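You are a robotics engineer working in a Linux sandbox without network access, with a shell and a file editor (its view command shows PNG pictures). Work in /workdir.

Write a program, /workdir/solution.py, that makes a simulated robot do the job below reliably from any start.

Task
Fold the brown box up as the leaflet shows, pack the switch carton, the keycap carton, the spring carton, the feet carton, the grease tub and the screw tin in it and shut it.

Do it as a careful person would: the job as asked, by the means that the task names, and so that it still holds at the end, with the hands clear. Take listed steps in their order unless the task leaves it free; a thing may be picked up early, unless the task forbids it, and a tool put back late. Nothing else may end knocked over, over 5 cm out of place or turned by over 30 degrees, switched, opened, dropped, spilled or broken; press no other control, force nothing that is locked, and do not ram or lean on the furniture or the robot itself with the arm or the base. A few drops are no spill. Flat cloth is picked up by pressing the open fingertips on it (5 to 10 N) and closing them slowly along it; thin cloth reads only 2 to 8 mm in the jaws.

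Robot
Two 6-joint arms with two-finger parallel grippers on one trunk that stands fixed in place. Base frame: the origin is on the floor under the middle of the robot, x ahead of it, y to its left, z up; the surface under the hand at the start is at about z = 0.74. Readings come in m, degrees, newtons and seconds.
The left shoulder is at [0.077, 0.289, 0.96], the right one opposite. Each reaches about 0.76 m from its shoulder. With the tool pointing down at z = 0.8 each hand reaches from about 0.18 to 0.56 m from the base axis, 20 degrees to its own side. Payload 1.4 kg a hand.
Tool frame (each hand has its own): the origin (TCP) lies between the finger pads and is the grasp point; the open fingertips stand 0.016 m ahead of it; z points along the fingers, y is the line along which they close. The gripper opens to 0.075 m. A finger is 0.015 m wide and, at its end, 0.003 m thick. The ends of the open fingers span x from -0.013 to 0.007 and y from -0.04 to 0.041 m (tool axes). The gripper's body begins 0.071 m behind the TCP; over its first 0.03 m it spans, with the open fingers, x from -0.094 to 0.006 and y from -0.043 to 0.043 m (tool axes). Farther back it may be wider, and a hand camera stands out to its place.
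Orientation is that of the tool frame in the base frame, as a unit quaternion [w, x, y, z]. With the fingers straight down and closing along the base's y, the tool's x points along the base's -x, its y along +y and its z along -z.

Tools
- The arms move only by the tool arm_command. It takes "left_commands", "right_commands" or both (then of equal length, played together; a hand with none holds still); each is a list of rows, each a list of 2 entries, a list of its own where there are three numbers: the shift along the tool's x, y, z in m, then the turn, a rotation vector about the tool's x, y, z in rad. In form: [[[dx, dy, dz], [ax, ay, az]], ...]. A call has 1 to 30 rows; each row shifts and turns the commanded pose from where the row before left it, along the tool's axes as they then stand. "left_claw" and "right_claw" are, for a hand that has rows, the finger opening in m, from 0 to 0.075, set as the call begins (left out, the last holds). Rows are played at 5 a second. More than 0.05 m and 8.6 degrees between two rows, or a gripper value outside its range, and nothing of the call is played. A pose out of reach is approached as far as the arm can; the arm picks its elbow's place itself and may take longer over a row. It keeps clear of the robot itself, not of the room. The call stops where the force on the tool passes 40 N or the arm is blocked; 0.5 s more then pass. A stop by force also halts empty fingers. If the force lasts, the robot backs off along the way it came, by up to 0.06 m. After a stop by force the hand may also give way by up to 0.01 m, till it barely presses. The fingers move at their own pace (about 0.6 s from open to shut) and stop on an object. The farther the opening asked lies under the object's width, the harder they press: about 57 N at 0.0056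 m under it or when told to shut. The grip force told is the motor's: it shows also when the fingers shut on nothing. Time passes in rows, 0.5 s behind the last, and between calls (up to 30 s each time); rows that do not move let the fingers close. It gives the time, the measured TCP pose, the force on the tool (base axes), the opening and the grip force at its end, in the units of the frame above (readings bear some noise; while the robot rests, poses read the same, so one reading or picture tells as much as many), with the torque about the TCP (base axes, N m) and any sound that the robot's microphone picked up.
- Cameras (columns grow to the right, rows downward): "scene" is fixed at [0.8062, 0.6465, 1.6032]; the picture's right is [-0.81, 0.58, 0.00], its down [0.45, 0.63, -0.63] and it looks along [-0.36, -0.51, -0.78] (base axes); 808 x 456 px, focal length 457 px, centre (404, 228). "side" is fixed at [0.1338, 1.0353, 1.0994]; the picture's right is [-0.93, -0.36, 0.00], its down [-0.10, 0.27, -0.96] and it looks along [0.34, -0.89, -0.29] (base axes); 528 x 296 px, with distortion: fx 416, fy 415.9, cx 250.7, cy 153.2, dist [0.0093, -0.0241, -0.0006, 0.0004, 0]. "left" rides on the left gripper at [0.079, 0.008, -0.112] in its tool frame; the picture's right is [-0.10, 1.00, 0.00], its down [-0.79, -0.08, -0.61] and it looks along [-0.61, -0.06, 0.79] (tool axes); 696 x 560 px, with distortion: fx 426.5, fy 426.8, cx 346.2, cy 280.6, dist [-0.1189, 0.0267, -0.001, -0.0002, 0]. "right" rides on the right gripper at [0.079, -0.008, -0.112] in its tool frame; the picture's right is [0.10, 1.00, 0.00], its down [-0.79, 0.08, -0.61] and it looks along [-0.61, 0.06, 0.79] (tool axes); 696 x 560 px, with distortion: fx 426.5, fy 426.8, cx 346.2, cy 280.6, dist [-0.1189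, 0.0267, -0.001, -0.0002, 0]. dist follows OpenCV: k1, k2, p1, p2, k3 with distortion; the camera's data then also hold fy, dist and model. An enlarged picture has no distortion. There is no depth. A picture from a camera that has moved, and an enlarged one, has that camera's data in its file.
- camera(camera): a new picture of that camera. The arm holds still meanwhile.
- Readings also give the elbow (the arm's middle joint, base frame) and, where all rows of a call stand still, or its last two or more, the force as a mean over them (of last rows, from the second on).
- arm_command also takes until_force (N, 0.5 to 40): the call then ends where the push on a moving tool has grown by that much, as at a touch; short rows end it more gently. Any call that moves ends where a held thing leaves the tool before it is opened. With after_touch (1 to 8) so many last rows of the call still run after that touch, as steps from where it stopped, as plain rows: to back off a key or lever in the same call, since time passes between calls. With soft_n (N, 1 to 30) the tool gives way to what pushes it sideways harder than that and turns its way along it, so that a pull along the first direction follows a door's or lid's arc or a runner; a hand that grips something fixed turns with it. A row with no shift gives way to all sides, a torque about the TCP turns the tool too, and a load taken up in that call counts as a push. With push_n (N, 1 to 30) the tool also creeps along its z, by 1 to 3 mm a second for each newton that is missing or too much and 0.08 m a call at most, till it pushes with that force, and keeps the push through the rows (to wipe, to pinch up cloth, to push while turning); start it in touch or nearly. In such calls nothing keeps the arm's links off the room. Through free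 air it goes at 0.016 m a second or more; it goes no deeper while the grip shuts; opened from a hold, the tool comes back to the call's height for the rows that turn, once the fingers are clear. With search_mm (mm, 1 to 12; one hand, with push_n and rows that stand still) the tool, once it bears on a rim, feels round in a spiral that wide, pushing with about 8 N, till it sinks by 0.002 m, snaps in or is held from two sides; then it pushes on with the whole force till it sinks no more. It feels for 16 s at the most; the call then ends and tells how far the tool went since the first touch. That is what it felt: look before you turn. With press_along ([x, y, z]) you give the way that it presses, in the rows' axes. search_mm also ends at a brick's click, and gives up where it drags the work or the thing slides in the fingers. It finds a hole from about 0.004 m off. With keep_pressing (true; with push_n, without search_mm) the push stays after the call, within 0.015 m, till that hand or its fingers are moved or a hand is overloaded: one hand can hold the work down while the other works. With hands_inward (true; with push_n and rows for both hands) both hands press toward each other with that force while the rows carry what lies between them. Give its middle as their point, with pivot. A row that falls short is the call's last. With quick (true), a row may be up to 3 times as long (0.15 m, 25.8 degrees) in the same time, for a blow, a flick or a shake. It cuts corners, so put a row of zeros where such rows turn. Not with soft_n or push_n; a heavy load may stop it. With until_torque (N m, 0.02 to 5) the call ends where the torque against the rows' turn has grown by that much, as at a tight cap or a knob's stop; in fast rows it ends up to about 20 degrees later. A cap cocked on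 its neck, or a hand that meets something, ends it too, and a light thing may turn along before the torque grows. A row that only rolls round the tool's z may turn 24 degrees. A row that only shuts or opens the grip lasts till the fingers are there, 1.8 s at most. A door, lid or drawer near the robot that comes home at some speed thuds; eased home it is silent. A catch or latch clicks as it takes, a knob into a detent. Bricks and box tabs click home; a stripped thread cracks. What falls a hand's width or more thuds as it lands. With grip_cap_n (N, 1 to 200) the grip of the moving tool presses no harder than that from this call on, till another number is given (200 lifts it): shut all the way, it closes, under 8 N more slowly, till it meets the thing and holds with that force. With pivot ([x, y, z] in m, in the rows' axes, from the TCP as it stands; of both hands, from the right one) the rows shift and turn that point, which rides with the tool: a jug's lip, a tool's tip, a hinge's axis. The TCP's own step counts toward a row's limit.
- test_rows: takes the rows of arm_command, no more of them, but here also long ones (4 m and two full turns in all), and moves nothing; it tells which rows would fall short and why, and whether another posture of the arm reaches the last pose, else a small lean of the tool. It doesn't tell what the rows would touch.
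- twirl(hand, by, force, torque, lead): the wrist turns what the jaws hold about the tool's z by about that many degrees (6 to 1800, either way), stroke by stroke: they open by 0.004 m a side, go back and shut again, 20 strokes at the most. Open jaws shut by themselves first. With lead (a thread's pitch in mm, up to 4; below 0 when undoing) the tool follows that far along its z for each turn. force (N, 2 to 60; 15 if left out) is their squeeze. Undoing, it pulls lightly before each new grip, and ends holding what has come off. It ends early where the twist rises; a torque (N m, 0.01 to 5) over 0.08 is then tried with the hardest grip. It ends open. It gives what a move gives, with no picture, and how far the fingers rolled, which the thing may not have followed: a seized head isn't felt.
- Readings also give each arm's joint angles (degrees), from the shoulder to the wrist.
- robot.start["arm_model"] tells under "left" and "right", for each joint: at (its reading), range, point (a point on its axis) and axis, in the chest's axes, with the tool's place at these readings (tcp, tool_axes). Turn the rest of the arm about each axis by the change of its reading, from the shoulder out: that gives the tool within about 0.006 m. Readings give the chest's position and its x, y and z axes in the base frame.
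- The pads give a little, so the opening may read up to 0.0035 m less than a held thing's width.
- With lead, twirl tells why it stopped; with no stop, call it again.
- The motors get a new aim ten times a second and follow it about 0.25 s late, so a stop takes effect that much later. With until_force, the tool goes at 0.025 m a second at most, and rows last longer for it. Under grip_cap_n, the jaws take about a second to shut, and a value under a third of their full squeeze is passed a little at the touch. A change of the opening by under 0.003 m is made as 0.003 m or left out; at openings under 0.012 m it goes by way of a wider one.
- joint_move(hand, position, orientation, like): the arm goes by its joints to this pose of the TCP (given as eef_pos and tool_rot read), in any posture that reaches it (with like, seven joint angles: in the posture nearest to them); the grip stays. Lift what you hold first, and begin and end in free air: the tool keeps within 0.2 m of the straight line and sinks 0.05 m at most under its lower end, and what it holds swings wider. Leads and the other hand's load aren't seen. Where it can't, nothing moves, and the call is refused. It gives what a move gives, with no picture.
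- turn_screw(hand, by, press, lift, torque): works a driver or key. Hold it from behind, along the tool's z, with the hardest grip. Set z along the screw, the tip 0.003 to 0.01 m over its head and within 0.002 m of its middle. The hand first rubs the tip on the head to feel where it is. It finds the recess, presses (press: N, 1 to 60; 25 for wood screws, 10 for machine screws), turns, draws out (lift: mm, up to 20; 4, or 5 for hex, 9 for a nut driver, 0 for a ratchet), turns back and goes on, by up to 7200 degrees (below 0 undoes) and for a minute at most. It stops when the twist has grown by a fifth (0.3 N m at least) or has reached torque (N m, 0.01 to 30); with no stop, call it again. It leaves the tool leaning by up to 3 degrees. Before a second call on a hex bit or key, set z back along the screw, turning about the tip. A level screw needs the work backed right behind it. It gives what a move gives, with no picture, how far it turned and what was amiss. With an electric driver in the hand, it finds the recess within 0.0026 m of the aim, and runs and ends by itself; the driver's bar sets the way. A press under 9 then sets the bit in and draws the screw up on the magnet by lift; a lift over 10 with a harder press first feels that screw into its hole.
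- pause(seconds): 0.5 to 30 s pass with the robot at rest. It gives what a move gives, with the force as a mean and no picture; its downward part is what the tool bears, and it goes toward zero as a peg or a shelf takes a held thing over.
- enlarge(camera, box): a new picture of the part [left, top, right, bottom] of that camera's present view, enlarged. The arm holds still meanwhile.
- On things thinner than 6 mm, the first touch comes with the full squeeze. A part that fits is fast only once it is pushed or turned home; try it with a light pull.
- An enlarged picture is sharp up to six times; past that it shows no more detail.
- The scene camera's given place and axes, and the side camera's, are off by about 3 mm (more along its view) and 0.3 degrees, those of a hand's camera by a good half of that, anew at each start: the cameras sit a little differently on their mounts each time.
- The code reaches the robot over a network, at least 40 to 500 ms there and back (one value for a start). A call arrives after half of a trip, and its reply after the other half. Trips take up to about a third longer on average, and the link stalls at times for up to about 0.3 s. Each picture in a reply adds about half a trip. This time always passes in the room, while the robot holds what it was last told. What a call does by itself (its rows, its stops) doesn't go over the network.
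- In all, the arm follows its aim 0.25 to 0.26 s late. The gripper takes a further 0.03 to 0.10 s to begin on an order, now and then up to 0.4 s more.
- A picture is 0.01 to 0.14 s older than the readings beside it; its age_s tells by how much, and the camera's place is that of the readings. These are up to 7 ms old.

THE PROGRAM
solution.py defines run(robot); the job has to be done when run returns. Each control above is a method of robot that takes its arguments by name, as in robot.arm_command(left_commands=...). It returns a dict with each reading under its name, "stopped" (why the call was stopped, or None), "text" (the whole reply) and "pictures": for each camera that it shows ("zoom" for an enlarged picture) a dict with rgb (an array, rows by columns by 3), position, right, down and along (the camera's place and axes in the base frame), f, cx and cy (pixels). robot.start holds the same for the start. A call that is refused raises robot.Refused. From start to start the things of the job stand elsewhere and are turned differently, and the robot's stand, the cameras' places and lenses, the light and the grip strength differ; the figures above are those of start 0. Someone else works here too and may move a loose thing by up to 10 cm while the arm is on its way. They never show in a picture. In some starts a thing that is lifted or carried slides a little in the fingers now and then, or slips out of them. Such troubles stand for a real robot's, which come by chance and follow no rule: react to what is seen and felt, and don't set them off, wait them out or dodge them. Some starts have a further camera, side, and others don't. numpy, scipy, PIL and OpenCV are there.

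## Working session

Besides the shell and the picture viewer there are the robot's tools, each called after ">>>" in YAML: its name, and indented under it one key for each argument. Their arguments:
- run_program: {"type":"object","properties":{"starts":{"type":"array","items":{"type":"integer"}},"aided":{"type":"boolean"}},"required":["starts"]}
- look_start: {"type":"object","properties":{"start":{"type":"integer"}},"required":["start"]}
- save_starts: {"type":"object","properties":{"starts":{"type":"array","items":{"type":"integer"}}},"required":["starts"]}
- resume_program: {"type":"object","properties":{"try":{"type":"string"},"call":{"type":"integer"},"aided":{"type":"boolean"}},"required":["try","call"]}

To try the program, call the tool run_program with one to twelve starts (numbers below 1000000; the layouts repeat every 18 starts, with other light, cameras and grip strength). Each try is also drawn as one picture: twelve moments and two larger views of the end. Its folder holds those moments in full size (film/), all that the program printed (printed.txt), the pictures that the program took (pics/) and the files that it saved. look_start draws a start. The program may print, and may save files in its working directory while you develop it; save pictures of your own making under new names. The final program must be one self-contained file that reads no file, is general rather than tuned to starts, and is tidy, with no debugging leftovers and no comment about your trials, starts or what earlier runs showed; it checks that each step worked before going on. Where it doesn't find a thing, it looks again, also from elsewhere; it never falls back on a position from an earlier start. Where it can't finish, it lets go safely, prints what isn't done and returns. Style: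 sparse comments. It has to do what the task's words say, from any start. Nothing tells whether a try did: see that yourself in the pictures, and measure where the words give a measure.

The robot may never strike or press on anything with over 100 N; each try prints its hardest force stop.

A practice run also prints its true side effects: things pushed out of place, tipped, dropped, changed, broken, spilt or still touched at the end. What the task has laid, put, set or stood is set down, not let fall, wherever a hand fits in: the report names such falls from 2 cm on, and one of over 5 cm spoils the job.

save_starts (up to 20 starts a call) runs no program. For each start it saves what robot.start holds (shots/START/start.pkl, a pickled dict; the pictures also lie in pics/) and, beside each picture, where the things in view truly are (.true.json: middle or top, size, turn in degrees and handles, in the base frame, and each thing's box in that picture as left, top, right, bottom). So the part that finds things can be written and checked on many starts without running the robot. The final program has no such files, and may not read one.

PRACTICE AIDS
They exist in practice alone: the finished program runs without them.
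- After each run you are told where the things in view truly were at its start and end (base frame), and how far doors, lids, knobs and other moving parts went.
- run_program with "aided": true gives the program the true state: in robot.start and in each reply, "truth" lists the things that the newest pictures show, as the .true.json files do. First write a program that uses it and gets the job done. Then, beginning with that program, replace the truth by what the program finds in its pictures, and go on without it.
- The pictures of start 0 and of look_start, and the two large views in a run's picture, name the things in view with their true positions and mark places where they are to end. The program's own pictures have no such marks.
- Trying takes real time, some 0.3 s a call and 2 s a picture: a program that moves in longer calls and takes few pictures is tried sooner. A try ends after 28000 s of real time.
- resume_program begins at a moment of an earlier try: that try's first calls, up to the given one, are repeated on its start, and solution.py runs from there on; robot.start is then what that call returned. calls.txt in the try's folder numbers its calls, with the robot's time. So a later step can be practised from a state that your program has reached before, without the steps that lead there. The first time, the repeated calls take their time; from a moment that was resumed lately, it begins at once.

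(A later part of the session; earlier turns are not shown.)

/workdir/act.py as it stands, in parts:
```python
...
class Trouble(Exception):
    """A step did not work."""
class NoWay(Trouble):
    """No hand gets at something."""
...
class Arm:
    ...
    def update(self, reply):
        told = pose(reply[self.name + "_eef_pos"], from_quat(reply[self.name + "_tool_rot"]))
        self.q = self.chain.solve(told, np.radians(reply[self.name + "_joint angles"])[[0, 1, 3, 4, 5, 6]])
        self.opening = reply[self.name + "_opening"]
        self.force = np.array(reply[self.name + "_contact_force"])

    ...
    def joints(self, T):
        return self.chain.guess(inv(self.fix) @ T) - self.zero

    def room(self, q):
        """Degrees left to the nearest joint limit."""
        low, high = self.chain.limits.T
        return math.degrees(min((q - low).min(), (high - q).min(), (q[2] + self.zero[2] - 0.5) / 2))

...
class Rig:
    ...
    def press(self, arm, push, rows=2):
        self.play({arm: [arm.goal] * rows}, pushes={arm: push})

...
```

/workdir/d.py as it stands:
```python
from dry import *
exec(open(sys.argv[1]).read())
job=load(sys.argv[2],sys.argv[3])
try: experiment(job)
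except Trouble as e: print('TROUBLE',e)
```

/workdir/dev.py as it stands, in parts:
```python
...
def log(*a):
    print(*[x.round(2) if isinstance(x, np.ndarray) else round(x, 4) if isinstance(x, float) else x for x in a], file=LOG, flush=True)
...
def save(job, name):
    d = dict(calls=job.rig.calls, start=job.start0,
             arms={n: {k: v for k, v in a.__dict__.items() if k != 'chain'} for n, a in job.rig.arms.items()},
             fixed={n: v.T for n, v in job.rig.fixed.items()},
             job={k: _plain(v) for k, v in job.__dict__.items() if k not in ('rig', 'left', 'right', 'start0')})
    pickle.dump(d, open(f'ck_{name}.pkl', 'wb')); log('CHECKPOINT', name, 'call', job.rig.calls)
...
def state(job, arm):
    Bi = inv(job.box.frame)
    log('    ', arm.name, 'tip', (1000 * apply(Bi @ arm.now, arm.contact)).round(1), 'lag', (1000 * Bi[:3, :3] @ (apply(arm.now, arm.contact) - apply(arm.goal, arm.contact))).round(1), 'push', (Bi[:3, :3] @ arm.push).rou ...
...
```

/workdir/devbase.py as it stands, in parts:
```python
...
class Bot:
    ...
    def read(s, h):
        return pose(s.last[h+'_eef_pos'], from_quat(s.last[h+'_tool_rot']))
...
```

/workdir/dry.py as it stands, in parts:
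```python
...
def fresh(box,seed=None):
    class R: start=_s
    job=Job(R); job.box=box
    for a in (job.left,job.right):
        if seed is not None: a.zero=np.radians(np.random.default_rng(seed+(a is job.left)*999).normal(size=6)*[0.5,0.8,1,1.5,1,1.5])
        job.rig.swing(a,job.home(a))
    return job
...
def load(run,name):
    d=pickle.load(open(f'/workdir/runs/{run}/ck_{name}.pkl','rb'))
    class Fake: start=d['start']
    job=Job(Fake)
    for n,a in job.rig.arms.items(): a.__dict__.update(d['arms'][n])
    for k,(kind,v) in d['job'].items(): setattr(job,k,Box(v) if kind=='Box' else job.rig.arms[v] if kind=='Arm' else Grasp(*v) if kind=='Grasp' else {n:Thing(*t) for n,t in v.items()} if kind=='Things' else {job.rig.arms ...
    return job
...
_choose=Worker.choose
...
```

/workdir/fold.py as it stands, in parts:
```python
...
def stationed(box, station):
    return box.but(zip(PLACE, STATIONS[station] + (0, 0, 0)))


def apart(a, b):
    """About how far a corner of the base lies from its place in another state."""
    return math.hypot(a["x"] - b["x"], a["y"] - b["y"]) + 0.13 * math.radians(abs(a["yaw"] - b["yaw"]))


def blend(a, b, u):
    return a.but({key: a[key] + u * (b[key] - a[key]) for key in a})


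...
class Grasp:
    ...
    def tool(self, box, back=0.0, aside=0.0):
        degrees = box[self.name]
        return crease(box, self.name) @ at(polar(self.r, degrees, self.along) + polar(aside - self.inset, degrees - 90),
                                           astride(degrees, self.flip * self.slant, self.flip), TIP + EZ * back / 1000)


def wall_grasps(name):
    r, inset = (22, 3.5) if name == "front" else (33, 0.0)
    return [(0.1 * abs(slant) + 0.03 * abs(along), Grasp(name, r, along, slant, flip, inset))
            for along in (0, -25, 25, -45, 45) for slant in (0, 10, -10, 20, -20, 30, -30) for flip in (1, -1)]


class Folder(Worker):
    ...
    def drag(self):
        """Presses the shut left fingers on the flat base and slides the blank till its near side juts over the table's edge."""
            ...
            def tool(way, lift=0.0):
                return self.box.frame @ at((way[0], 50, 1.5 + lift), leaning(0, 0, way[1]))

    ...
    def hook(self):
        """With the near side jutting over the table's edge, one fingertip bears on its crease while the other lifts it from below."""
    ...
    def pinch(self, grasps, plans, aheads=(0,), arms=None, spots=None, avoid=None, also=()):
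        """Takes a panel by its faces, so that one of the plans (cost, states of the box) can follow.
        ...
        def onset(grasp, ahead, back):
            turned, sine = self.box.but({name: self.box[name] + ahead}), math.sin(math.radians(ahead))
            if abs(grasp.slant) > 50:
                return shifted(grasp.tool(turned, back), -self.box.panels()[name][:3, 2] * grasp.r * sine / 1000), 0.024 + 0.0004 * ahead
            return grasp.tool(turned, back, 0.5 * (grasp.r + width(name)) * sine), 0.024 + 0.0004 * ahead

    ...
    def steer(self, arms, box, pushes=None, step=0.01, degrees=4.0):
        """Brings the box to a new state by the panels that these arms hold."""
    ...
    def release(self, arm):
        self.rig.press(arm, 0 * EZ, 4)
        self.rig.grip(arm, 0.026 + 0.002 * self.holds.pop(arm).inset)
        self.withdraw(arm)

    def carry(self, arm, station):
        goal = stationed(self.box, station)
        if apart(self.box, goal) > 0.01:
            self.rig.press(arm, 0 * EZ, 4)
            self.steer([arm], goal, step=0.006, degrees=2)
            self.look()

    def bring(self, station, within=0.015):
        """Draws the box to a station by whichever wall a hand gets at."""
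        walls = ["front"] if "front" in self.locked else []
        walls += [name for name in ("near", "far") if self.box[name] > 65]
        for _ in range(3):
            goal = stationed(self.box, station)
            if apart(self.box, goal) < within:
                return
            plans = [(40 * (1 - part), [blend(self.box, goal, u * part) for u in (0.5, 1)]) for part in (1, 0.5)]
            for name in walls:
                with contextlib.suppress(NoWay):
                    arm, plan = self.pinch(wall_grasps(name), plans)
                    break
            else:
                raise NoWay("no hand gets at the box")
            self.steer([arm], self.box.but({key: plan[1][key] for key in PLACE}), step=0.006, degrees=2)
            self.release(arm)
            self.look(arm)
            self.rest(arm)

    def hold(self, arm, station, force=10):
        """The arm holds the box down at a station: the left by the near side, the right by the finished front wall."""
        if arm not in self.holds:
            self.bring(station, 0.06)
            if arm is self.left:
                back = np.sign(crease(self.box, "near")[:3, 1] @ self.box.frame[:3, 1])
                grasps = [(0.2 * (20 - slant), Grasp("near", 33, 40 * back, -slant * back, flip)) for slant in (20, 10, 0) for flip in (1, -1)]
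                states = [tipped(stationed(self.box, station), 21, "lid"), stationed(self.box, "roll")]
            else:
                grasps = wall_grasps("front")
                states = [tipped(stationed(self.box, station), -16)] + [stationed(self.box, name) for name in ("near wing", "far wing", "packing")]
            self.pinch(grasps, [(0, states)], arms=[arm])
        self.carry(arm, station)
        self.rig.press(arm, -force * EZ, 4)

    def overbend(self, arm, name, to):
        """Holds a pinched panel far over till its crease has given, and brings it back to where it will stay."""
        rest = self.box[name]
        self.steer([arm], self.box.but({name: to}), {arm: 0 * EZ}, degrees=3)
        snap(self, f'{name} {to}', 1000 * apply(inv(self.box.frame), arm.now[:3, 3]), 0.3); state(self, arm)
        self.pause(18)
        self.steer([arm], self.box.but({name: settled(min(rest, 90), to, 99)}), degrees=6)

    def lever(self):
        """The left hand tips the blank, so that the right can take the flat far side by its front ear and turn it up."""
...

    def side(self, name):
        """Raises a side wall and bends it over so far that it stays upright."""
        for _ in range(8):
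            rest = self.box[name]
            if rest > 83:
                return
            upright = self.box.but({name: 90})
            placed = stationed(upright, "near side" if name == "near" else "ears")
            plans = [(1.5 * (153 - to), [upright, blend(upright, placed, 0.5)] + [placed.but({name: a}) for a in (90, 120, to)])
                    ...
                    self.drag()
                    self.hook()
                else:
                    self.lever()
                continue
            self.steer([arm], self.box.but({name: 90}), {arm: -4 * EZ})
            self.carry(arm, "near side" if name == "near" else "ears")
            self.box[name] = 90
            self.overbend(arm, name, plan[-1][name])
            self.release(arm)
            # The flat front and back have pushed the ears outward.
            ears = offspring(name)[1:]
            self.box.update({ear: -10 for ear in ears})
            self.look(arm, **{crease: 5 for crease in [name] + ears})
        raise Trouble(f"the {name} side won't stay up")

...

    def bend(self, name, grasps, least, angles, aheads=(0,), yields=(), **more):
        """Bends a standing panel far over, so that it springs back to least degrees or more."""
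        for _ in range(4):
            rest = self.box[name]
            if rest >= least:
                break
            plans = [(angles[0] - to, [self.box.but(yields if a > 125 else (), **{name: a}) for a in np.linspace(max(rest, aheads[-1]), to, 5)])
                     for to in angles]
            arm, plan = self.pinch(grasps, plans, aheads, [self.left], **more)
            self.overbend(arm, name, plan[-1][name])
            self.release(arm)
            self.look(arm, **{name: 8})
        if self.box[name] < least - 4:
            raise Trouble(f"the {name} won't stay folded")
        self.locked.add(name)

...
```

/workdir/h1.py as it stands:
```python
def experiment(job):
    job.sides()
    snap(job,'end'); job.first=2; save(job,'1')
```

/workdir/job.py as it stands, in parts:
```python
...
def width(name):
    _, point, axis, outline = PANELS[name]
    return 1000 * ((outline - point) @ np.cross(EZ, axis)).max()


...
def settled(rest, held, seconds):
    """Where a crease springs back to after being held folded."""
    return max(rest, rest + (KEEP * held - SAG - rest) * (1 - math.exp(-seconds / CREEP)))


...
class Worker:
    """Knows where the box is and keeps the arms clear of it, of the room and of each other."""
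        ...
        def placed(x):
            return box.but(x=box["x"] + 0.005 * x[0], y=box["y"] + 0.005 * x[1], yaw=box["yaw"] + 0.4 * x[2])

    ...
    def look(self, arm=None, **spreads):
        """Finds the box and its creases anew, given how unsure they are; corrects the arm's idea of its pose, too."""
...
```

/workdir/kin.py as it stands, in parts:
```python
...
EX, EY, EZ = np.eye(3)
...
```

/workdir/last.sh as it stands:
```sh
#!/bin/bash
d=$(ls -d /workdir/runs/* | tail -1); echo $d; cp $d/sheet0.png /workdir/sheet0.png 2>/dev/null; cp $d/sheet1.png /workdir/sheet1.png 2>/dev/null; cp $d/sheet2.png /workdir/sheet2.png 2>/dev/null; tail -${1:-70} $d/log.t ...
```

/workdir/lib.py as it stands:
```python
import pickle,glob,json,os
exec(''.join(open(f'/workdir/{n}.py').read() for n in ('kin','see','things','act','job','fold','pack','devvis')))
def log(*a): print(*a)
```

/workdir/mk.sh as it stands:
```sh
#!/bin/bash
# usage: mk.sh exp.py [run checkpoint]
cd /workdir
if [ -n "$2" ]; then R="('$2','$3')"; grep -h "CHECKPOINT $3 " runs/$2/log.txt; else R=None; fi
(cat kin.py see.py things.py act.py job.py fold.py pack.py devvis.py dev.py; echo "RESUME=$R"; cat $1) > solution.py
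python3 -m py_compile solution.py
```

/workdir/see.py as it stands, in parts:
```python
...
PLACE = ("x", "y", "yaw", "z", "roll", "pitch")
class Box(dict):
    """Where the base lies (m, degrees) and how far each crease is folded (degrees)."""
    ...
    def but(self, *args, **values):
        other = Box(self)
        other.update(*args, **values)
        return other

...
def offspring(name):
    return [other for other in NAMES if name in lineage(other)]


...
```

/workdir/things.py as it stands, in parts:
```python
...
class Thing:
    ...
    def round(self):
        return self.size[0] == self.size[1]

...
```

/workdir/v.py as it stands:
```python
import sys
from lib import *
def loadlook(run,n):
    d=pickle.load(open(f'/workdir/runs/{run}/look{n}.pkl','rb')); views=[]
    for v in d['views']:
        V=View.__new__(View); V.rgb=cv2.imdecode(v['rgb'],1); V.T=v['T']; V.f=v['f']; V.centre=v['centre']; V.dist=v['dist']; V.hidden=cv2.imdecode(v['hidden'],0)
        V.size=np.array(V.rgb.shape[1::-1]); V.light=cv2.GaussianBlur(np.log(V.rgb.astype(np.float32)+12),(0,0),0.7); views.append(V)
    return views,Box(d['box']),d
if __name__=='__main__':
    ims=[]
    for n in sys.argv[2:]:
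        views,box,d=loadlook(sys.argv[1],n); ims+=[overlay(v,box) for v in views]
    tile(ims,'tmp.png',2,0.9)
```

```bash
cd /workdir && cat pack.py dev.py
```

```text
# ---------------------------------------------------------------- packing

BERTHS = {"switch carton": (46, -28), "keycap carton": (-58, 28), "spring carton": (-2, 34),
          "feet carton": (-58, -28), "grease tub": (-6, -30), "screw tin": (50, 32)}


def gripping(thing, turn, lean, lift=0.0):
    """The pose that holds a thing by its sides, turned and leaning that far."""
    low = max(0.003, thing.size[2] - 0.02) + 0.008 * math.sin(math.radians(lean))
    return at(1000 * (thing.middle + EZ * (low + lift - thing.size[2] / 2)), thing.T[:3, :3] @ rot(EZ, turn) @ leaning(lean, 0, 90))


def inside(thing, margin=0.0):
    """Whether a thing, given in the box's frame, keeps clear of where the wings and the tuck go."""
    half = thing.size / 2 if thing.round else np.abs(thing.T[:3, :3]) @ thing.size / 2
    (x, y, _), (dx, dy, _) = thing.middle, half + margin
    return abs(x) + dx < 0.088 and y - dy > -0.06 and y + dy < 0.08


class Job(Folder):
    def note(self, thing):
        own = thing.at(inv(self.box.frame) @ thing.T)
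        self.forget(thing.name)
        if inside(own):
            self.packed[thing.name] = own
        else:
            self.loose[thing.name] = thing

    def forget(self, name):
        self.loose.pop(name, None)
        self.packed.pop(name, None)

    def known(self):
        return {name: thing.at(self.box.frame @ thing.T) for name, thing in self.packed.items()} | self.loose

    def stocktake(self):
        """Looks, from one place after another, for the things whose place isn't known."""
        arm = self.right
        places = [((400, -130, 950), 0, 0), ((380, 30, 930), 10, 45), ((460, -170, 920), 15, 20), None,
                  ((330, -280, 950), 0, -20), ((300, -60, 950), 0, 30), ((480, -30, 930), 25, 35), ((420, 110, 950), 20, 50)]
        for place in places:
            missing = [name for name in SIZES if name not in self.known()]
            if not missing:
                return
            T = self.home(arm) if place is None else at(place[0], leaning(place[1], place[2], place[2] + 90))
            if self.gap(arm, arm.joints(T), OPEN) < 0.01:
                continue
            self.travel(arm, T, OPEN)
            view = self.rig.picture("right") if place else self.rig.picture("scene", np.array([0.46, -0.05, TABLE]), 0.5)
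            for name in missing:
                found = [thing for thing in find_things(view, name)
                         if all(np.linalg.norm(thing.middle - other.middle) > 0.024 for other in self.known().values())]
                if name == ROUND[0] and ROUND[1] in missing:
                    found = sorted(found[:2], key=lambda thing: shine(view, thing)) if len(found) > 1 else []
                elif name == ROUND[1] and ROUND[0] not in self.known():
                    found = []
                if found:
                    self.note(found[0])
            keep(self, view)

    def spot(self, name, near):
        """Finds a thing anew with the hand's camera, near where it was."""
        view = self.rig.picture("right")
        found = sorted(find_things(view, name, near), key=lambda thing: np.linalg.norm(thing.middle - near))
        self.forget(name)
        if found:
            self.note(found[0])
        keep(self, view, name)
        return bool(found)

    def berth(self, thing, turn, lean):
        """A place in the box for a thing held that way, in the box's frame."""
        arm, options, points = self.right, [], next(thing.edges()) * [1, 1, 0]
        for owner, dx, dy in itertools.product(BERTHS, (0, -6, 6, -12, 12), (0, -6, 6, -12, 12)):
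            x, y = np.add(BERTHS[owner], (dx, dy)) / 1000
            for yaw in range(0, 360, 30 if thing.round else 90):
                own = thing.at(pose([x, y, (CARD + thing.size[2]) / 2], rot(EZ, yaw - turn)))
                rim = apply(own.T, points)
                if inside(own, 0.006) and all(other.gap(rim) > 0.006 for other in self.packed.values()):
                    placed = own.at(self.box.frame @ own.T)
                    options.append((0.6 * math.hypot(dx, dy) + 40 * (owner != thing.name), arm, own,
                                    [(gripping(placed, turn, lean, lift), thing.width(turn) + 0.009, self.box) for lift in (0, 0.035, 0.08)]))
        return self.choose(options, ("table", "base", thing.name), f"a place for the {thing.name}")[1]

    def grip_for(self, thing):
        """How to take a thing so that it can also be set into the box: turn, lean, opening."""
        arm = self.right
        for lean, axis in itertools.product((15, 25, 5, 35, 42), (0,) if thing.round else (0, 90)):
            width = thing.size[1 - axis // 90]
            options = [(300 * (0.024 - more) + 5 * np.linalg.norm(rotvec(arm.goal[:3, :3].T @ gripping(thing, turn, lean)[:3, :3])),
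                        arm, (turn, lean, width + more), [(gripping(thing, turn, lean, lift), width + more, self.box) for lift in (0, 0.07)])
                       for turn in range(axis, 360, 15 if thing.round else 180) for more in (0.024, 0.012)]
            try:
                way = self.choose(options, ("table", "board", "base", thing.name), f"the {thing.name}")[1]
                self.berth(thing, *way[:2])
                return way
            except NoWay:
                continue
        raise NoWay(f"no hand gets at the {thing.name}")

    def take(self, name):
        """Lifts a thing by its sides; gives where it stood and how it is held, or None if it isn't where it was."""
        rig, arm = self.rig, self.right
        arm.contact = TIP
        for _ in range(4):
            thing = self.loose[name]
            turn, lean, opening = self.grip_for(thing)
            self.travel(arm, gripping(thing, turn, lean, 0.07), opening)
            if not self.spot(name, thing.middle) or name in self.packed:
                return None
            seen = self.loose[name]
            turn += min((0,) if seen.round else (0, 180), key=lambda by: -np.trace(gripping(seen, turn + by, lean)[:3, :3].T @ arm.goal[:3, :3]))
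            if np.linalg.norm(seen.middle - thing.middle) < 0.012 and (seen.size == thing.size).all() and \
                    np.linalg.norm(rotvec(gripping(seen, turn, lean)[:3, :3].T @ arm.goal[:3, :3])) < 0.25:
                break
        else:
            raise Trouble(f"the {name} isn't seen clearly")
        self.forget(name)
        rig.move(arm, gripping(seen, turn, lean, 0.03), step=0.015)
        rig.settle(arm, 0.0015)
        rig.move(arm, gripping(seen, turn, lean), step=0.008)
        rig.settle(arm, 0.0015, 2)
        rig.grip(arm, 0.0, 7, grip_cap_n=20)
        state(self, arm)
        if abs(arm.opening - seen.width(turn)) > 0.006:
            raise Trouble(f"the {name} was missed")
        arm.load = apply(inv(gripping(seen, turn, lean)) @ seen.T, block(*np.outer(seen.size, (-0.5, 0, 0.5))))
        rig.move(arm, gripping(seen, turn, lean, 0.012), gripping(seen, turn, lean, 0.06), step=0.01)
        return seen, turn, lean

    def set_down(self, thing, turn, lean):
        rig, arm = self.rig, self.right
        rig.move(arm, gripping(thing, turn, lean, 0.08), gripping(thing, turn, lean, 0.03), step=0.015)
        rig.settle(arm, 0.0015, 2)
        rig.move(arm, gripping(thing, turn, lean, 0.008), gripping(thing, turn, lean, -0.002), step=0.005)
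        state(self, arm)
        rig.grip(arm, min(arm.opening + 0.01, OPEN), 3)
        arm.load = arm.load[:0]
        rig.move(arm, gripping(thing, turn, lean, 0.025), step=0.008)
        rig.move(arm, gripping(thing, turn, lean, 0.08), step=0.015)
        rig.grip(arm, OPEN)
        self.spot(thing.name, thing.middle)

    def stow(self, thing, turn, lean):
        """Sets a lifted thing down in the box or, failing that, back where it stood."""
        arm, place = self.right, thing
        try:
            own = self.berth(thing, turn, lean)
            self.travel(arm, gripping(own.at(self.box.frame @ own.T), turn, lean, 0.08))
            before = self.box
            self.look(arm)
            if apart(before, self.box) > 0.01:
                own = self.berth(thing, turn, lean)
            place = own.at(self.box.frame @ own.T)
        finally:
            if arm.opening > 0.012:
                self.travel(arm, gripping(place, turn, lean, 0.08))
                self.set_down(place, turn, lean)
            arm.load = arm.load[:0]

    def pack(self, name):
        if self.right in self.holds:
            self.carry(self.right, "packing")
            self.release(self.right)
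            self.look(self.right)
        for _ in range(4):
            self.bring("packing", 0.025)
            self.stocktake()
            self.stock = BOARD + 0.002
            if name in self.packed:
                return
            if name not in self.loose:
                raise Trouble(f"the {name} is nowhere to be seen")
            held = self.take(name)
            if held:
                self.stow(*held)
        raise Trouble(f"the {name} doesn't get into the box")

    # ------------------------------------------------------------ the whole job

    def let_go(self):
        """Lowers the box, opens both hands and takes them out of the way."""
        rig, arms = self.rig, (self.right, self.left)
        for arm in list(self.holds)[:1]:
            if abs(self.box["roll"]) > 5 and not arm.adrift:
                with contextlib.suppress(Trouble):
                    self.steer([arm], self.box.but(z=0, roll=0, pitch=0), degrees=2)
        self.box = self.box.but(z=0, roll=0, pitch=0, **{name: 90 for name in NAMES[1:] if self.box[name] > 110})
        self.weight, self.holds = None, {}
        for arm in arms:
            arm.load = arm.load[:0]
            with contextlib.suppress(Trouble):
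                if not arm.adrift:
                    rig.press(arm, 0 * EZ, 4)
                rig.grip(arm, min(arm.opening + 0.02, OPEN), grip_cap_n=200)
        for arm in arms:
            with contextlib.suppress(Trouble):
                if arm.adrift:
                    rig.swing(arm, arm.now)
                if self.gap(arm, arm.q, arm.claw) < 0.025 or arm.now[2, 3] < TABLE + 0.06:
                    self.withdraw(arm)
        for arm in arms + arms[:1]:
            with contextlib.suppress(Trouble):
                self.rest(arm)

    def work(self):
        ears, lid = [name for name in NAMES if name.endswith("ear")], ["back", "lid", "tuck"]
        steps = [("finding the blank", self.survey, []), ("raising the sides", self.sides, ["near", "far"]),
                 ("folding the ears in", self.ears, ears), ("making the front wall", self.wall, ["front", "rim", "inner"]),
                 ("raising the lid", self.back, lid), ("folding the wings", self.wings, ["near wing", "far wing"]),
                 ("folding the tuck", self.tuck, lid)]
        steps += [(f"packing the {name}", functools.partial(self.pack, name), []) for name in SIZES]
        steps += [("shutting the box", self.shut, lid)]
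        for i, (what, step, creases) in enumerate(steps):
            if i < self.first: continue  # dev
            for attempt in range(5):
                try:
                    if attempt and i:
                        self.look(**{name: 20 for name in creases if name not in self.locked})
                    step()
                    break
                except Trouble as trouble:
                    print(f"Trouble {what}: {trouble}.")
                    log('TROUBLE', what, trouble); snap(self, 'trouble', size=0.5); state(self, self.left); state(self, self.right)
                    if STRICT: raise  # dev
                    self.let_go()
            else:
                print("Not done: " + ", ".join(step[0] for step in steps[i:]) + ".")
                return
            self.first = i + 1; save(self, str(i))  # dev
            if i == self.last: return  # dev
        print("The box is folded, packed and shut.")


import pickle, os
LOG = open('log.txt', 'w')
def log(*a):
    print(*[x.round(2) if isinstance(x, np.ndarray) else round(x, 4) if isinstance(x, float) else x for x in a], file=LOG, flush=True)
_call = Rig.call
def _counted(self, control, **k):
    self.calls = getattr(self, 'calls', 0) + 1
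    r = _call(self, control, **k)
    if 'truth' in r: self.truth = r['truth']
    if r.get('text'):
        for l in r['text'].split('\n'):
            if not l.startswith(('left_', 'right_', 'chest', 'clock', 'left joints', 'right joints', 'taken', 'stops so far')) and 'times; it has' not in l: log('   TEXT', self.calls, l)
    return r
Rig.call = _counted
def _plain(o):
    if isinstance(o, Box): return ('Box', dict(o))
    if isinstance(o, View): return ('View', {k: v for k, v in o.__dict__.items() if k not in ('light',)})
    if isinstance(o, Arm): return ('Arm', o.name)
    if isinstance(o, Grasp): return ('Grasp', (o.name, o.r, o.along, o.slant, o.flip, o.inset))
    if isinstance(o, dict) and o and all(isinstance(t, Thing) for t in o.values()): return ('Things', {k: (t.name, t.T, t.size) for k, t in o.items()})
    if isinstance(o, dict) and o and all(isinstance(t, Grasp) for t in o.values()): return ('Holds', {k.name: _plain(t)[1] for k, t in o.items()})
    return ('raw', o)
def save(job, name):
    d = dict(calls=job.rig.calls, start=job.start0,
             arms={n: {k: v for k, v in a.__dict__.items() if k != 'chain'} for n, a in job.rig.arms.items()},
             fixed={n: v.T for n, v in job.rig.fixed.items()},
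             job={k: _plain(v) for k, v in job.__dict__.items() if k not in ('rig', 'left', 'right', 'start0')})
    pickle.dump(d, open(f'ck_{name}.pkl', 'wb')); log('CHECKPOINT', name, 'call', job.rig.calls)
def begin(robot):
    if not RESUME:
        job = Job(robot); job.start0 = {k: v for k, v in robot.start.items()}; job.rig.calls = 0
        return job
    d = pickle.load(open(f'/workdir/runs/{RESUME[0]}/ck_{RESUME[1]}.pkl', 'rb'))
    class Fake:
        start = d['start']
    job = Job(Fake); job.rig.robot = robot; job.start0 = d['start']; job.rig.calls = d['calls']
    for n, a in job.rig.arms.items(): a.__dict__.update(d['arms'][n])
    for n, T in d['fixed'].items(): job.rig.fixed[n].T = T
    for k, (kind, v) in d['job'].items(): setattr(job, k, Box(v) if kind == 'Box' else job.rig.arms[v] if kind == 'Arm' else Grasp(*v) if kind == 'Grasp' else {n: Thing(*t) for n, t in v.items()} if kind == 'Things' else {job.rig.arms[n]: Grasp(*t) for n, t in v.items()} if kind == 'Holds' else v)
    return job
SHOTS = []
def snap(job, label, around=(0, 0, 30), size=0.25, cams=('scene',), truth=True):
    for c in cams:
        v = job.rig.picture(c, apply(job.box.frame, np.array(around) / 1000), size) if c not in OTHER else job.rig.picture(c)
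        SHOTS.append((label, v.rgb))
    msg = ''
    if truth and getattr(job.rig, 'truth', None):
        try:
            tb = true_box(job.rig.truth); b = [t for t in job.rig.truth if t['name'] == 'brown box'][0]
            msg = f"x {tb['x']:.4f} y {tb['y']:.4f} yaw {tb['yaw']:.1f} z {b['centre'][2]} tilt {b.get('tilt')} " + ' '.join(f'{k}={tb[k]:.0f}' for k in tb.known if abs(tb[k]) > 0.5)
            job.tb = tb
        except Exception as e: msg = repr(e)
    log(f'[{len(SHOTS) - 1}]', label, '|', short(msg))
def short(m):
    for a in ('near', 'far'):
        for b in ('front', 'back'): m = m.replace(f'{a} {b} ear', a[0] + b[0] + 'e')
    return m
def state(job, arm):
    Bi = inv(job.box.frame)
    log('    ', arm.name, 'tip', (1000 * apply(Bi @ arm.now, arm.contact)).round(1), 'lag', (1000 * Bi[:3, :3] @ (apply(arm.now, arm.contact) - apply(arm.goal, arm.contact))).round(1), 'push', (Bi[:3, :3] @ arm.push).round(1), 'F', (Bi[:3, :3] @ arm.force).round(1), 'open', round(1000 * arm.opening, 1), 'grip', (job.rig.reply or {}).get(arm.name + '_grasp_force'))
def finish(cols=3, width=540):
    if SHOTS:
        ims = [cv2.resize(s[1], None, fx=width / s[1].shape[1], fy=width / s[1].shape[1], interpolation=cv2.INTER_AREA) if s[1].shape[1] / s[1].shape[0] > 1.5 else cv2.resize(s[1][:440], (int(width * 0.564 * 696 / 440), int(width * 0.564)), interpolation=cv2.INTER_AREA) for s in SHOTS]
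        for k in range(0, len(ims), 12):
            tile(ims[k:k + 12], f'sheet{k // 12}.png', cols, 1.0, [f'{i} {s[0]}' for i, s in enumerate(SHOTS)][k:k + 12])
        for i, s in enumerate(SHOTS): Image.fromarray(s[1]).save(f'shot{i}.jpg', quality=90)
def run(robot):
    import traceback
    job = begin(robot)
    try:
        experiment(job)
    except Exception:
        log(traceback.format_exc()[-900:]); print('FAILED')
    finally:
        finish()
def check(job, views, report, free, arm):
    msg = ''
    if getattr(job.rig, 'truth', None):
        try:
            tb = true_box(job.rig.truth); b = job.box
            msg = f"err {1000*(b['x']-tb['x']):.1f} {1000*(b['y']-tb['y']):.1f} {b['yaw']-tb['yaw']:.1f} " + ' '.join(f"{k}={b[k]:.0f}/{tb[k]:.0f}" if k in tb.known else f"{k}={b[k]:.0f}/?" for k in NAMES[1:] if k in free or (k in tb.known and abs(b[k] - tb[k]) > 4))
        except Exception as e: msg = repr(e)
    else: msg = ' '.join(f"{k}={job.box[k]:.3g}" for k in free)
    fx = (1000 * (apply(arm.fix, arm.now[:3, 3]) - arm.now[:3, 3])).round(1) if arm else ''
    log('look', job.rig.calls, ' '.join(f'{share(r):.2f}/{int(r[1].sum())}' for r in report), fx, short(msg))
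    if KEEPVIEWS:
        pickle.dump(dict(views=[dict(rgb=cv2.imencode('.jpg', v.rgb, [1, 95])[1], T=v.T, f=v.f, centre=v.centre, dist=v.dist, hidden=cv2.imencode('.png', v.hidden)[1]) for v in views], box=dict(job.box), free=free, truth=getattr(job.rig, 'truth', None)), open(f'look{job.rig.calls}.pkl', 'wb'))
KEEPVIEWS = True
def tilt(job, arm, name):
    T = inv(crease(job.box, name)) @ arm.now; w = arm.opening / 2
    tips = sorted([1000 * apply(T, TIP + [0, s * w, 0]) for s in (1, -1)], key=lambda p: p[0])
    log('      in', tips[0][[0, 2]].round(1), 'out', tips[1][[0, 2]].round(1), 'open', round(2000 * w, 1), 'grip', job.rig.reply[arm.name + '_grasp_force'], 'F', arm.force)

def keep(job, view, name=None):
    tr = {t['name']: t for t in getattr(job.rig, 'truth', None) or []}
    msg = ''
    for k, t in job.known().items():
        if name in (None, k):
            e = (1000 * (t.middle - tr[k]['centre'])).round(0).astype(int).tolist() if k in tr else '?'
            msg += f" {k[:3]} {'P' if k in job.packed else 'L'} {t.score:.2f} {e}" + (f" {(math.degrees(math.atan2(t.T[1, 0], t.T[0, 0])) - tr[k]['yaw'] + 90) % 180 - 90:.0f}" if k in tr and not t.round else '')
    log('things', job.rig.calls, name or '', msg)
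    v = view
    pickle.dump(dict(views=[dict(rgb=cv2.imencode('.jpg', v.rgb, [1, 95])[1], T=v.T, f=v.f, centre=v.centre, dist=v.dist, hidden=cv2.imencode('.png', v.hidden)[1])], box=dict(job.box), name=name, truth=getattr(job.rig, 'truth', None)), open(f'things{job.rig.calls}.pkl', 'wb'))

Job.first, Job.last, STRICT = 0, 99, False
```

```bash
cd /workdir && cat > t34.py <<'E'
import dry
from dry import *
dry.QUIET=True
def best(job,name,aheads,plans):
    got={}
    def ch(self,options,touched,what,avoid=None):
        try: r=dry._choose(self,options,touched,what,avoid)
        except NoWay: got['r']=None; raise
        keys=[o[3] for o in options if o[2] is r[1]][0]
        got['r']=(r[1][0],r[1][1],round(r[1][2][-1][name]),[round(r[0].room(r[0].joints(T))) for T,_,_ in keys])
        raise NoWay('x')
    Worker.choose=ch
    try: job.pinch(wall_grasps(name),plans,aheads,[job.left])
    except NoWay: pass
    return got['r']
job=fresh(Box(x=0.4,y=0.2))
for x,y,yaw in [(0.388,0.21,-10),(0.37,0.21,-10),(0.355,0.21,-10),(0.37,0.21,5),(0.355,0.21,5),(0.385,0.215,22),(0.37,0.215,22),(0.37,0.25,5),(0.385,0.25,22)]:
    job.box=Box(x=x,y=y,yaw=yaw,near=87,far=43)
    up=job.box.but(far=90); placed=stationed(up,'ears')
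    plans=[(1.5*(153-to),[up,blend(up,placed,0.5)]+[placed.but(far=a) for a in (90,120,to)]) for to in (153,150,146)]
    print((x,y,yaw),best(job,'far',(15,25,32,40),plans),'|',best(job,'far',(15,25,32,40),[(0,[up])]))
E
time python3 t34.py
```

```text
(0.388, 0.21, -10) ((33, 0, 0, -1), 40, 150, [8, 12, 27, 27, 27, 30, 8]) | ((33, 0, 0, -1), 40, 90, [8, 12, 27])
(0.37, 0.21, -10) ((33, 0, 0, 1), 40, 150, [12, 15, 29, 27, 26, 39, 12]) | ((33, 0, 0, -1), 40, 90, [14, 17, 29])
(0.355, 0.21, -10) ((33, -25, 0, 1), 40, 150, [15, 18, 30, 28, 25, 43, 15]) | ((33, 0, 0, 1), 40, 90, [16, 19, 31])
(0.37, 0.21, 5) ((33, 0, 0, 1), 40, 150, [12, 15, 28, 27, 26, 39, 12]) | ((33, 0, 0, -1), 40, 90, [18, 19, 18])
(0.355, 0.21, 5) ((33, 0, 0, 1), 40, 150, [16, 19, 31, 28, 26, 39, 12]) | ((33, 0, 0, 1), 40, 90, [16, 19, 31])
(0.385, 0.215, 22) ((33, 0, 0, 1), 40, 150, [10, 14, 26, 25, 26, 39, 12]) | ((33, 0, -10, 1), 40, 90, [17, 19, 30])
(0.37, 0.215, 22) ((33, 0, 0, 1), 40, 150, [15, 18, 29, 27, 26, 39, 12]) | ((33, 0, -20, 1), 32, 90, [16, 19, 36])
(0.37, 0.25, 5) ((33, 0, 0, 1), 40, 150, [14, 17, 30, 28, 26, 39, 12]) | ((33, 0, 0, -1), 40, 90, [18, 21, 23])
(0.385, 0.25, 22) ((33, 0, 0, 1), 40, 150, [11, 15, 27, 26, 26, 39, 12]) | ((33, 0, -10, 1), 40, 90, [16, 19, 31])
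real	0m26.241s
user	0m25.932s
sys	0m0.115s
```

```bash
cd /workdir && python3 - <<'E'
s=open('fold.py').read()
a=s.index('    def side(self, name):'); b=s.index('    def bend(self')
s=s[:a]+'''    def side(self, name, station):
        """Raises a side wall and bends it over so far that it stays upright."""
        for _ in range(8):
            rest = self.box[name]
            if rest > 83:
                return
            if rest < 25 and name == "near":
                self.drag()
                self.hook()
                continue
            if rest < 25:
                self.lever()
                continue
            upright = self.box.but({name: 90})
            placed = stationed(upright, station)
            course = [upright, blend(upright, placed, 0.5), placed]
            plans = [(1.5 * (153 - to), course + [placed.but({name: a}) for a in (120, to)]) for to in (153, 150, 146)]
            if rest < 45 or apart(upright, placed) > 0.015:
                plans += [(40, course), (50, course[:2])]
            arm, plan = self.pinch(wall_grasps(name), plans, (5, 15, 25, 32, 40) if rest < 70 else (0,), [self.left])
            self.steer([arm], self.box.but({name: 90}), {arm: -4 * EZ})
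            self.carry(arm, plan[-1])
            self.box[name] = 90
            self.overbend(arm, name, plan[-1][name], rest)
            self.release(arm)
            # The flat front and back have pushed the ears outward.
            ears = offspring(name)[1:]
            self.box.update({ear: -10 for ear in ears})
            self.look(arm, **{crease: 5 for crease in [name] + ears})
        raise Trouble(f"the {name} side won't stay up")

    def sides(self):
        self.side("near", "near side")
        save(self, 'near')
        self.side("far", "ears")

'''+s[b:]
s=s.replace('''    def carry(self, arm, station):
        goal = stationed(self.box, station)
''','''    def carry(self, arm, place):
        goal = self.box.but({key: place[key] for key in PLACE})
''')
s=s.replace('''        self.carry(arm, station)
        self.rig.press(arm, -force''','''        self.carry(arm, stationed(self.box, station))
        self.rig.press(arm, -force''')
s=s.replace('''    def overbend(self, arm, name, to):
        """Holds a pinched panel far over till its crease has given, and brings it back to where it will stay."""
        rest = self.box[name]
''','''    def overbend(self, arm, name, to, rest):
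        """Holds a pinched panel far over till its crease has given, and brings it back to where it will stay."""
''')
s=s.replace("settled(min(rest, 90), to, 99)}), degrees=6)","max(settled(rest, to, 99), 70)}), degrees=6)\n        self.box[name] = settled(rest, to, 99)")
s=s.replace("self.overbend(arm, name, plan[-1][name])\n","self.overbend(arm, name, plan[-1][name], rest)\n")
s=s.replace('''            return grasp.tool(turned, back, 0.5 * (grasp.r + width(name)) * sine), 0.024 + 0.0004 * ahead''','''            return grasp.tool(turned, back - 0.6 * max(ahead - 31, 0), 0.5 * (grasp.r + width(name)) * sine), 0.024 + 0.0004 * ahead''')
open('fold.py','w').write(s)
s=open('pack.py').read()
s=s.replace('self.carry(self.right, "packing")','self.carry(self.right, stationed(self.box, "packing"))')
open('pack.py','w').write(s)
E
python3 d.py h1.py 058_start0 hooked | grep -v "route" | head -30
```

```text
choose the near panel left ((33, -45, 20, -1), 40, [{'x': np.float6 16.7 of 390
choose the near panel left ((33, 0, 0, -1), 0, [{'x': 0.3865, 'y':  -7.5 of 93
choose the near panel left ((33, (-40.0), (-0.0 -3.5 of 4
choose the far front ear panel right ((38, 0, -10, -1), 10, [{'x': 0.388, 'y' -4.0 of 90
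choose the far panel left ((33, 0, 0, 1), 40, [{'x': 0.388, 'y': 0 9.4 of 149
```

```bash
cd /workdir && ./mk.sh h1.py 058_start0 hooked
```

```text
CHECKPOINT hooked call 75
```

>>> resume_program:
  try: "058_start0"
  call: 75
  aided: true

```text
start 0: the program ran to its end; ended at 172 s after 10 calls; force stops 0; side effects: parcel left side is still touched; picture: runs/059_start0/film.png
truly, at the start (base frame, m): brown box middle [0.454, 0.197, 0.741], turned -13.0 degrees; switch carton middle [0.376, -0.094, 0.762], turned -89.0 degrees; brown box inside top [0.455, 0.199, 0.743], turned -13.0 degrees; keycap carton middle [0.473, -0.173, 0.763], turned -89.0 degrees; spring carton middle [0.566, -0.091, 0.761], turned -89.0 degrees; feet carton middle [0.378, -0.174, 0.761], turned -89.0 degrees; grease tub middle [0.471, -0.093, 0.762], turned -89.0 degrees; screw tin middle [0.568, -0.171, 0.761], turned -89.0 degrees; brown box left front ear middle [0.306, 0.12, 0.741], turned to -0.0 degrees (shut 90.0, open 0.0); brown box front wall middle [0.431, 0.091, 0.741], turned to -0.0 degrees (shut 90.0, open 0.0); brown box wall top middle [0.424, 0.062, 0.741], turned to -0.0 degrees (shut 90.0, open 0.0); brown box left side middle [0.329, 0.225, 0.741], turned to 0.0 degrees (shut 90.0, open 0.0); brown box inner wall middle [0.418, 0.034, 0.741], turned to -0.0 degrees (shut 90.0, open 0.0); spare parts board middle [0.472, -0.133, 0.746], turned -89.0 degrees; brown box left back ear middle [0.353, 0.33, 0.741], turned to 0.0 degrees (shut 90.0, open 0.0); brown box right front ear middle [0.556, 0.064, 0.741], turned to -0.0 degrees (shut 90.0, open 0.0)
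truly, at the end (base frame, m): brown box middle [0.42, 0.21, 0.741], turned 19.0 degrees; switch carton middle [0.376, -0.094, 0.762], turned -89.0 degrees; brown box inside top [0.42, 0.212, 0.743], turned 19.0 degrees; keycap carton middle [0.473, -0.173, 0.763], turned -89.0 degrees; spring carton middle [0.566, -0.091, 0.761], turned -89.0 degrees; feet carton middle [0.378, -0.174, 0.761], turned -89.0 degrees; grease tub middle [0.471, -0.093, 0.762], turned -89.0 degrees; screw tin middle [0.568, -0.171, 0.761], turned -89.0 degrees; brown box left side middle [0.322, 0.176, 0.768], turned to 84.5 degrees (shut 90.0, open 0.0); brown box left back ear middle [0.287, 0.277, 0.768], turned to 0.1 degrees (shut 90.0, open 0.0); brown box back wall middle [0.384, 0.313, 0.741], turned to 0.0 degrees (shut 90.0, open 0.0); brown box left front ear middle [0.358, 0.074, 0.768], turned to -0.0 degrees (shut 90.0, open 0.0); brown box left lid wing middle [0.238, 0.374, 0.742], turned to 0.0 degrees (shut 90.0, open 0.0); brown box front wall middle [0.456, 0.108, 0.742], turned to 0.2 degrees (shut 90.0, open 0.0); brown box lid middle [0.35, 0.41, 0.742], turned to -0.0 degrees (shut 90.0, open 0.0); brown box wall top middle [0.466, 0.08, 0.742], turned to 0.0 degrees (shut 90.0, open 0.0)
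truly, parts that move: brown box left front ear turns from 90 (shut) to 0 (open) degrees: -0 at the start, -0 to -0 on the way, -0 at the end; brown box front wall turns from 90 (shut) to 0 (open) degrees: -0 at the start, -0 to 0.3 on the way, 0.2 at the end; brown box wall top turns from 90 (shut) to 0 (open) degrees: -0 at the start, -0 to -0 on the way, 0 at the end; brown box left side turns from 90 (shut) to 0 (open) degrees: 0 at the start, 0 to 88.7 on the way, 84.5 at the end; brown box inner wall turns from 90 (shut) to 0 (open) degrees: -0 at the start, -0 to -0 on the way, -0 at the end; brown box left back ear turns from 90 (shut) to 0 (open) degrees: 0 at the start, 0 to 0.1 on the way, 0.1 at the end; brown box right front ear turns from 90 (shut) to 0 (open) degrees: -0 at the start, -0 to -0 on the way, -0 at the end; brown box left lid wing turns from 90 (shut) to 0 (open) degrees: 0 at the start, 0 to 0 on the way, 0 at the end
FAILED
```

```bash
cd /workdir && ./last.sh 60 220
```

```text
/workdir/runs/059_start0
choose the near panel left ((33, -45, 20, -1), 40, [{'x': np.float6 16.7 of 390
look 79 0.77/312 0.87/129 [0.2 0.2 0.1] err -10.1 9.7 1.8 near=38/38
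     left tip [-103.    44.6   37.7] lag [ 5.4 -0.4  5.4] push [0. 0. 0.] F [-3.5  0.6  8. ] open 2.1 grip 57.3
look 85 0.56/319  err -10.4 11.1 1.7 near=90/84
^^^^^^^^^^
  File "solution.py", line 1679, in side
    self.overbend(arm, name, plan[-1][name], rest)
    ~~~~~~~~~~~~~^^^^^^^^^^^^^^^^^^^^^^^^^^^^^^^^^
  File "solution.py", line 1630, in overbend
    self.steer([arm], self.box.but({name: to}), {arm: 0 * EZ}, degrees=3)
    ~~~~~~~~~~^^^^^^^^^^^^^^^^^^^^^^^^^^^^^^^^^^^^^^^^^^^^^^^^^^^^^^^^^^^
  File "solution.py", line 1577, in steer
    self.rig.play({arm: list(map(self.holds[arm].tool, states)) for arm in arms}, {}, pushes)
    ~~~~~~~~~~~~~^^^^^^^^^^^^^^^^^^^^^^^^^^^^^^^^^^^^^^^^^^^^^^^^^^^^^^^^^^^^^^^^^^^^^^^^^^^^
  File "solution.py", line 939, in play
    plans = {arm: arm.plan(path) for arm, path in paths.items()}
                  ~~~~~~~~^^^^^^
  File "solution.py", line 825, in plan
    raise Trouble(f"the {self.name} hand can't reach {np.round(T[:3, 3], 3)}")
<run_path>.Trouble: the left hand can't reach [0.335 0.247 0.765]
```

View /workdir/sheet0.png

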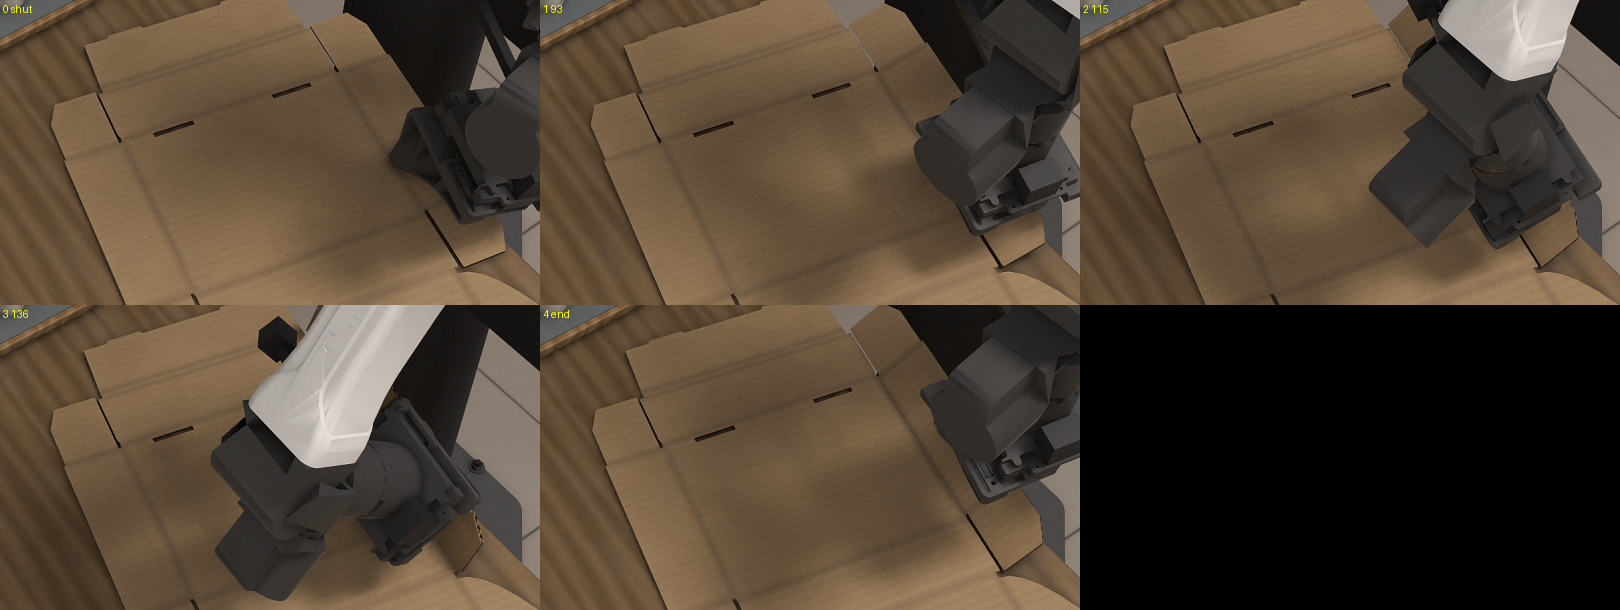

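```bash
cd /workdir && tail -12 runs/059_start0/calls.txt | cut -c1-260; cat last.sh; python3 - <<'E'
import pickle,glob
for f in sorted(glob.glob('runs/059_start0/look*.pkl')):
    d=pickle.load(open(f,'rb')); print(f,{k:round(float(v),3) for k,v in d['box'].items() if v})
E
```

```text
74 145.2 s camera
75 146.0 s enlarge
76 157.6 s arm_command
77 159.5 s arm_command
78 159.8 s enlarge
79 160.1 s camera
80 161.9 s arm_command
81 164.1 s arm_command
82 165.6 s arm_command
83 167.2 s arm_command
84 171.3 s arm_command
85 171.6 s enlarge
#!/bin/bash
d=$(ls -d /workdir/runs/* | tail -1); echo $d; cp $d/sheet0.png /workdir/sheet0.png 2>/dev/null; cp $d/sheet1.png /workdir/sheet1.png 2>/dev/null; cp $d/sheet2.png /workdir/sheet2.png 2>/dev/null; tail -${1:-70} $d/log.txt | cut -c1-${2:-220}
runs/059_start0/look79.pkl {'x': 0.383, 'y': 0.21, 'yaw': -11.34, 'near': 37.782}
runs/059_start0/look85.pkl {'x': 0.41, 'y': 0.221, 'yaw': 20.995, 'near': 89.567}
```

```bash
cd /workdir && python3 v.py 059_start0 85 && ls runs/059_start0 runs/059_start0/film | head -40
```

```text
runs/059_start0:
calls.txt
film
film.png
log.txt
look79.pkl
look85.pkl
pics
printed.txt
solution.py

runs/059_start0/film:
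00_67s.png
01_73s.png
02_78s.png
03_98s.png
04_104s.png
05_110s.png
06_116s.png
07_122s.png
08_137s.png
09_158s.png
10_167s.png
11_172s.png
```

View /workdir/tmp.png

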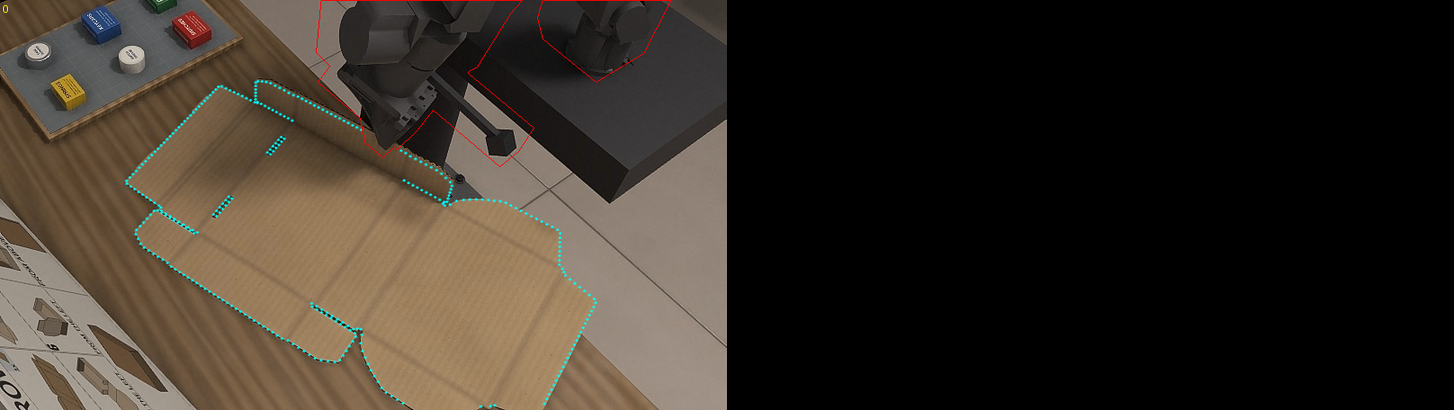

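```bash
cd /workdir && python3 - <<'E'
s=open('fold.py').read()
a=s.index('    def carry(self'); b=s.index('    def bring(self')
s=s[:a]+'''    def carry(self, arm, place):
        """Slides the box by the wall that an arm holds, lifting it a little."""
        goal = self.box.but({key: place[key] for key in PLACE})
        self.rig.press(arm, -3 * EZ, 3)
        self.holds[arm].r += 1000 * np.clip((arm.now - arm.goal)[2, 3], -0.003, 0.008)
        if apart(self.box, goal) > 0.01:
            self.rig.press(arm, 1.5 * EZ, 2)
            self.steer([arm], goal, step=0.006, degrees=2)
            state(self, arm)
            self.rig.press(arm, -1 * EZ, 3)
            self.look()

'''+s[b:]
s=s.replace('''            self.steer([arm], self.box.but({key: plan[1][key] for key in PLACE}), step=0.006, degrees=2)
            self.release(arm)
            self.look(arm)
''','''            self.carry(arm, plan[1])
            self.release(arm)
            self.look(arm)
''')
s=s.replace("self.steer([arm], self.box.but({name: 90}), {arm: -4 * EZ})","self.steer([arm], self.box.but({name: 90}), {arm: -3 * EZ})")
open('fold.py','w').write(s)
E
cat > last.sh <<'E'
#!/bin/bash
d=$(ls -d /workdir/runs/* | tail -1); echo $d; rm -f /workdir/sheet?.png; cp $d/sheet?.png /workdir/ 2>/dev/null; tail -${1:-70} $d/log.txt | cut -c1-${2:-220}
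E
./mk.sh h1.py 058_start0 hooked
```

```text
CHECKPOINT hooked call 75
```

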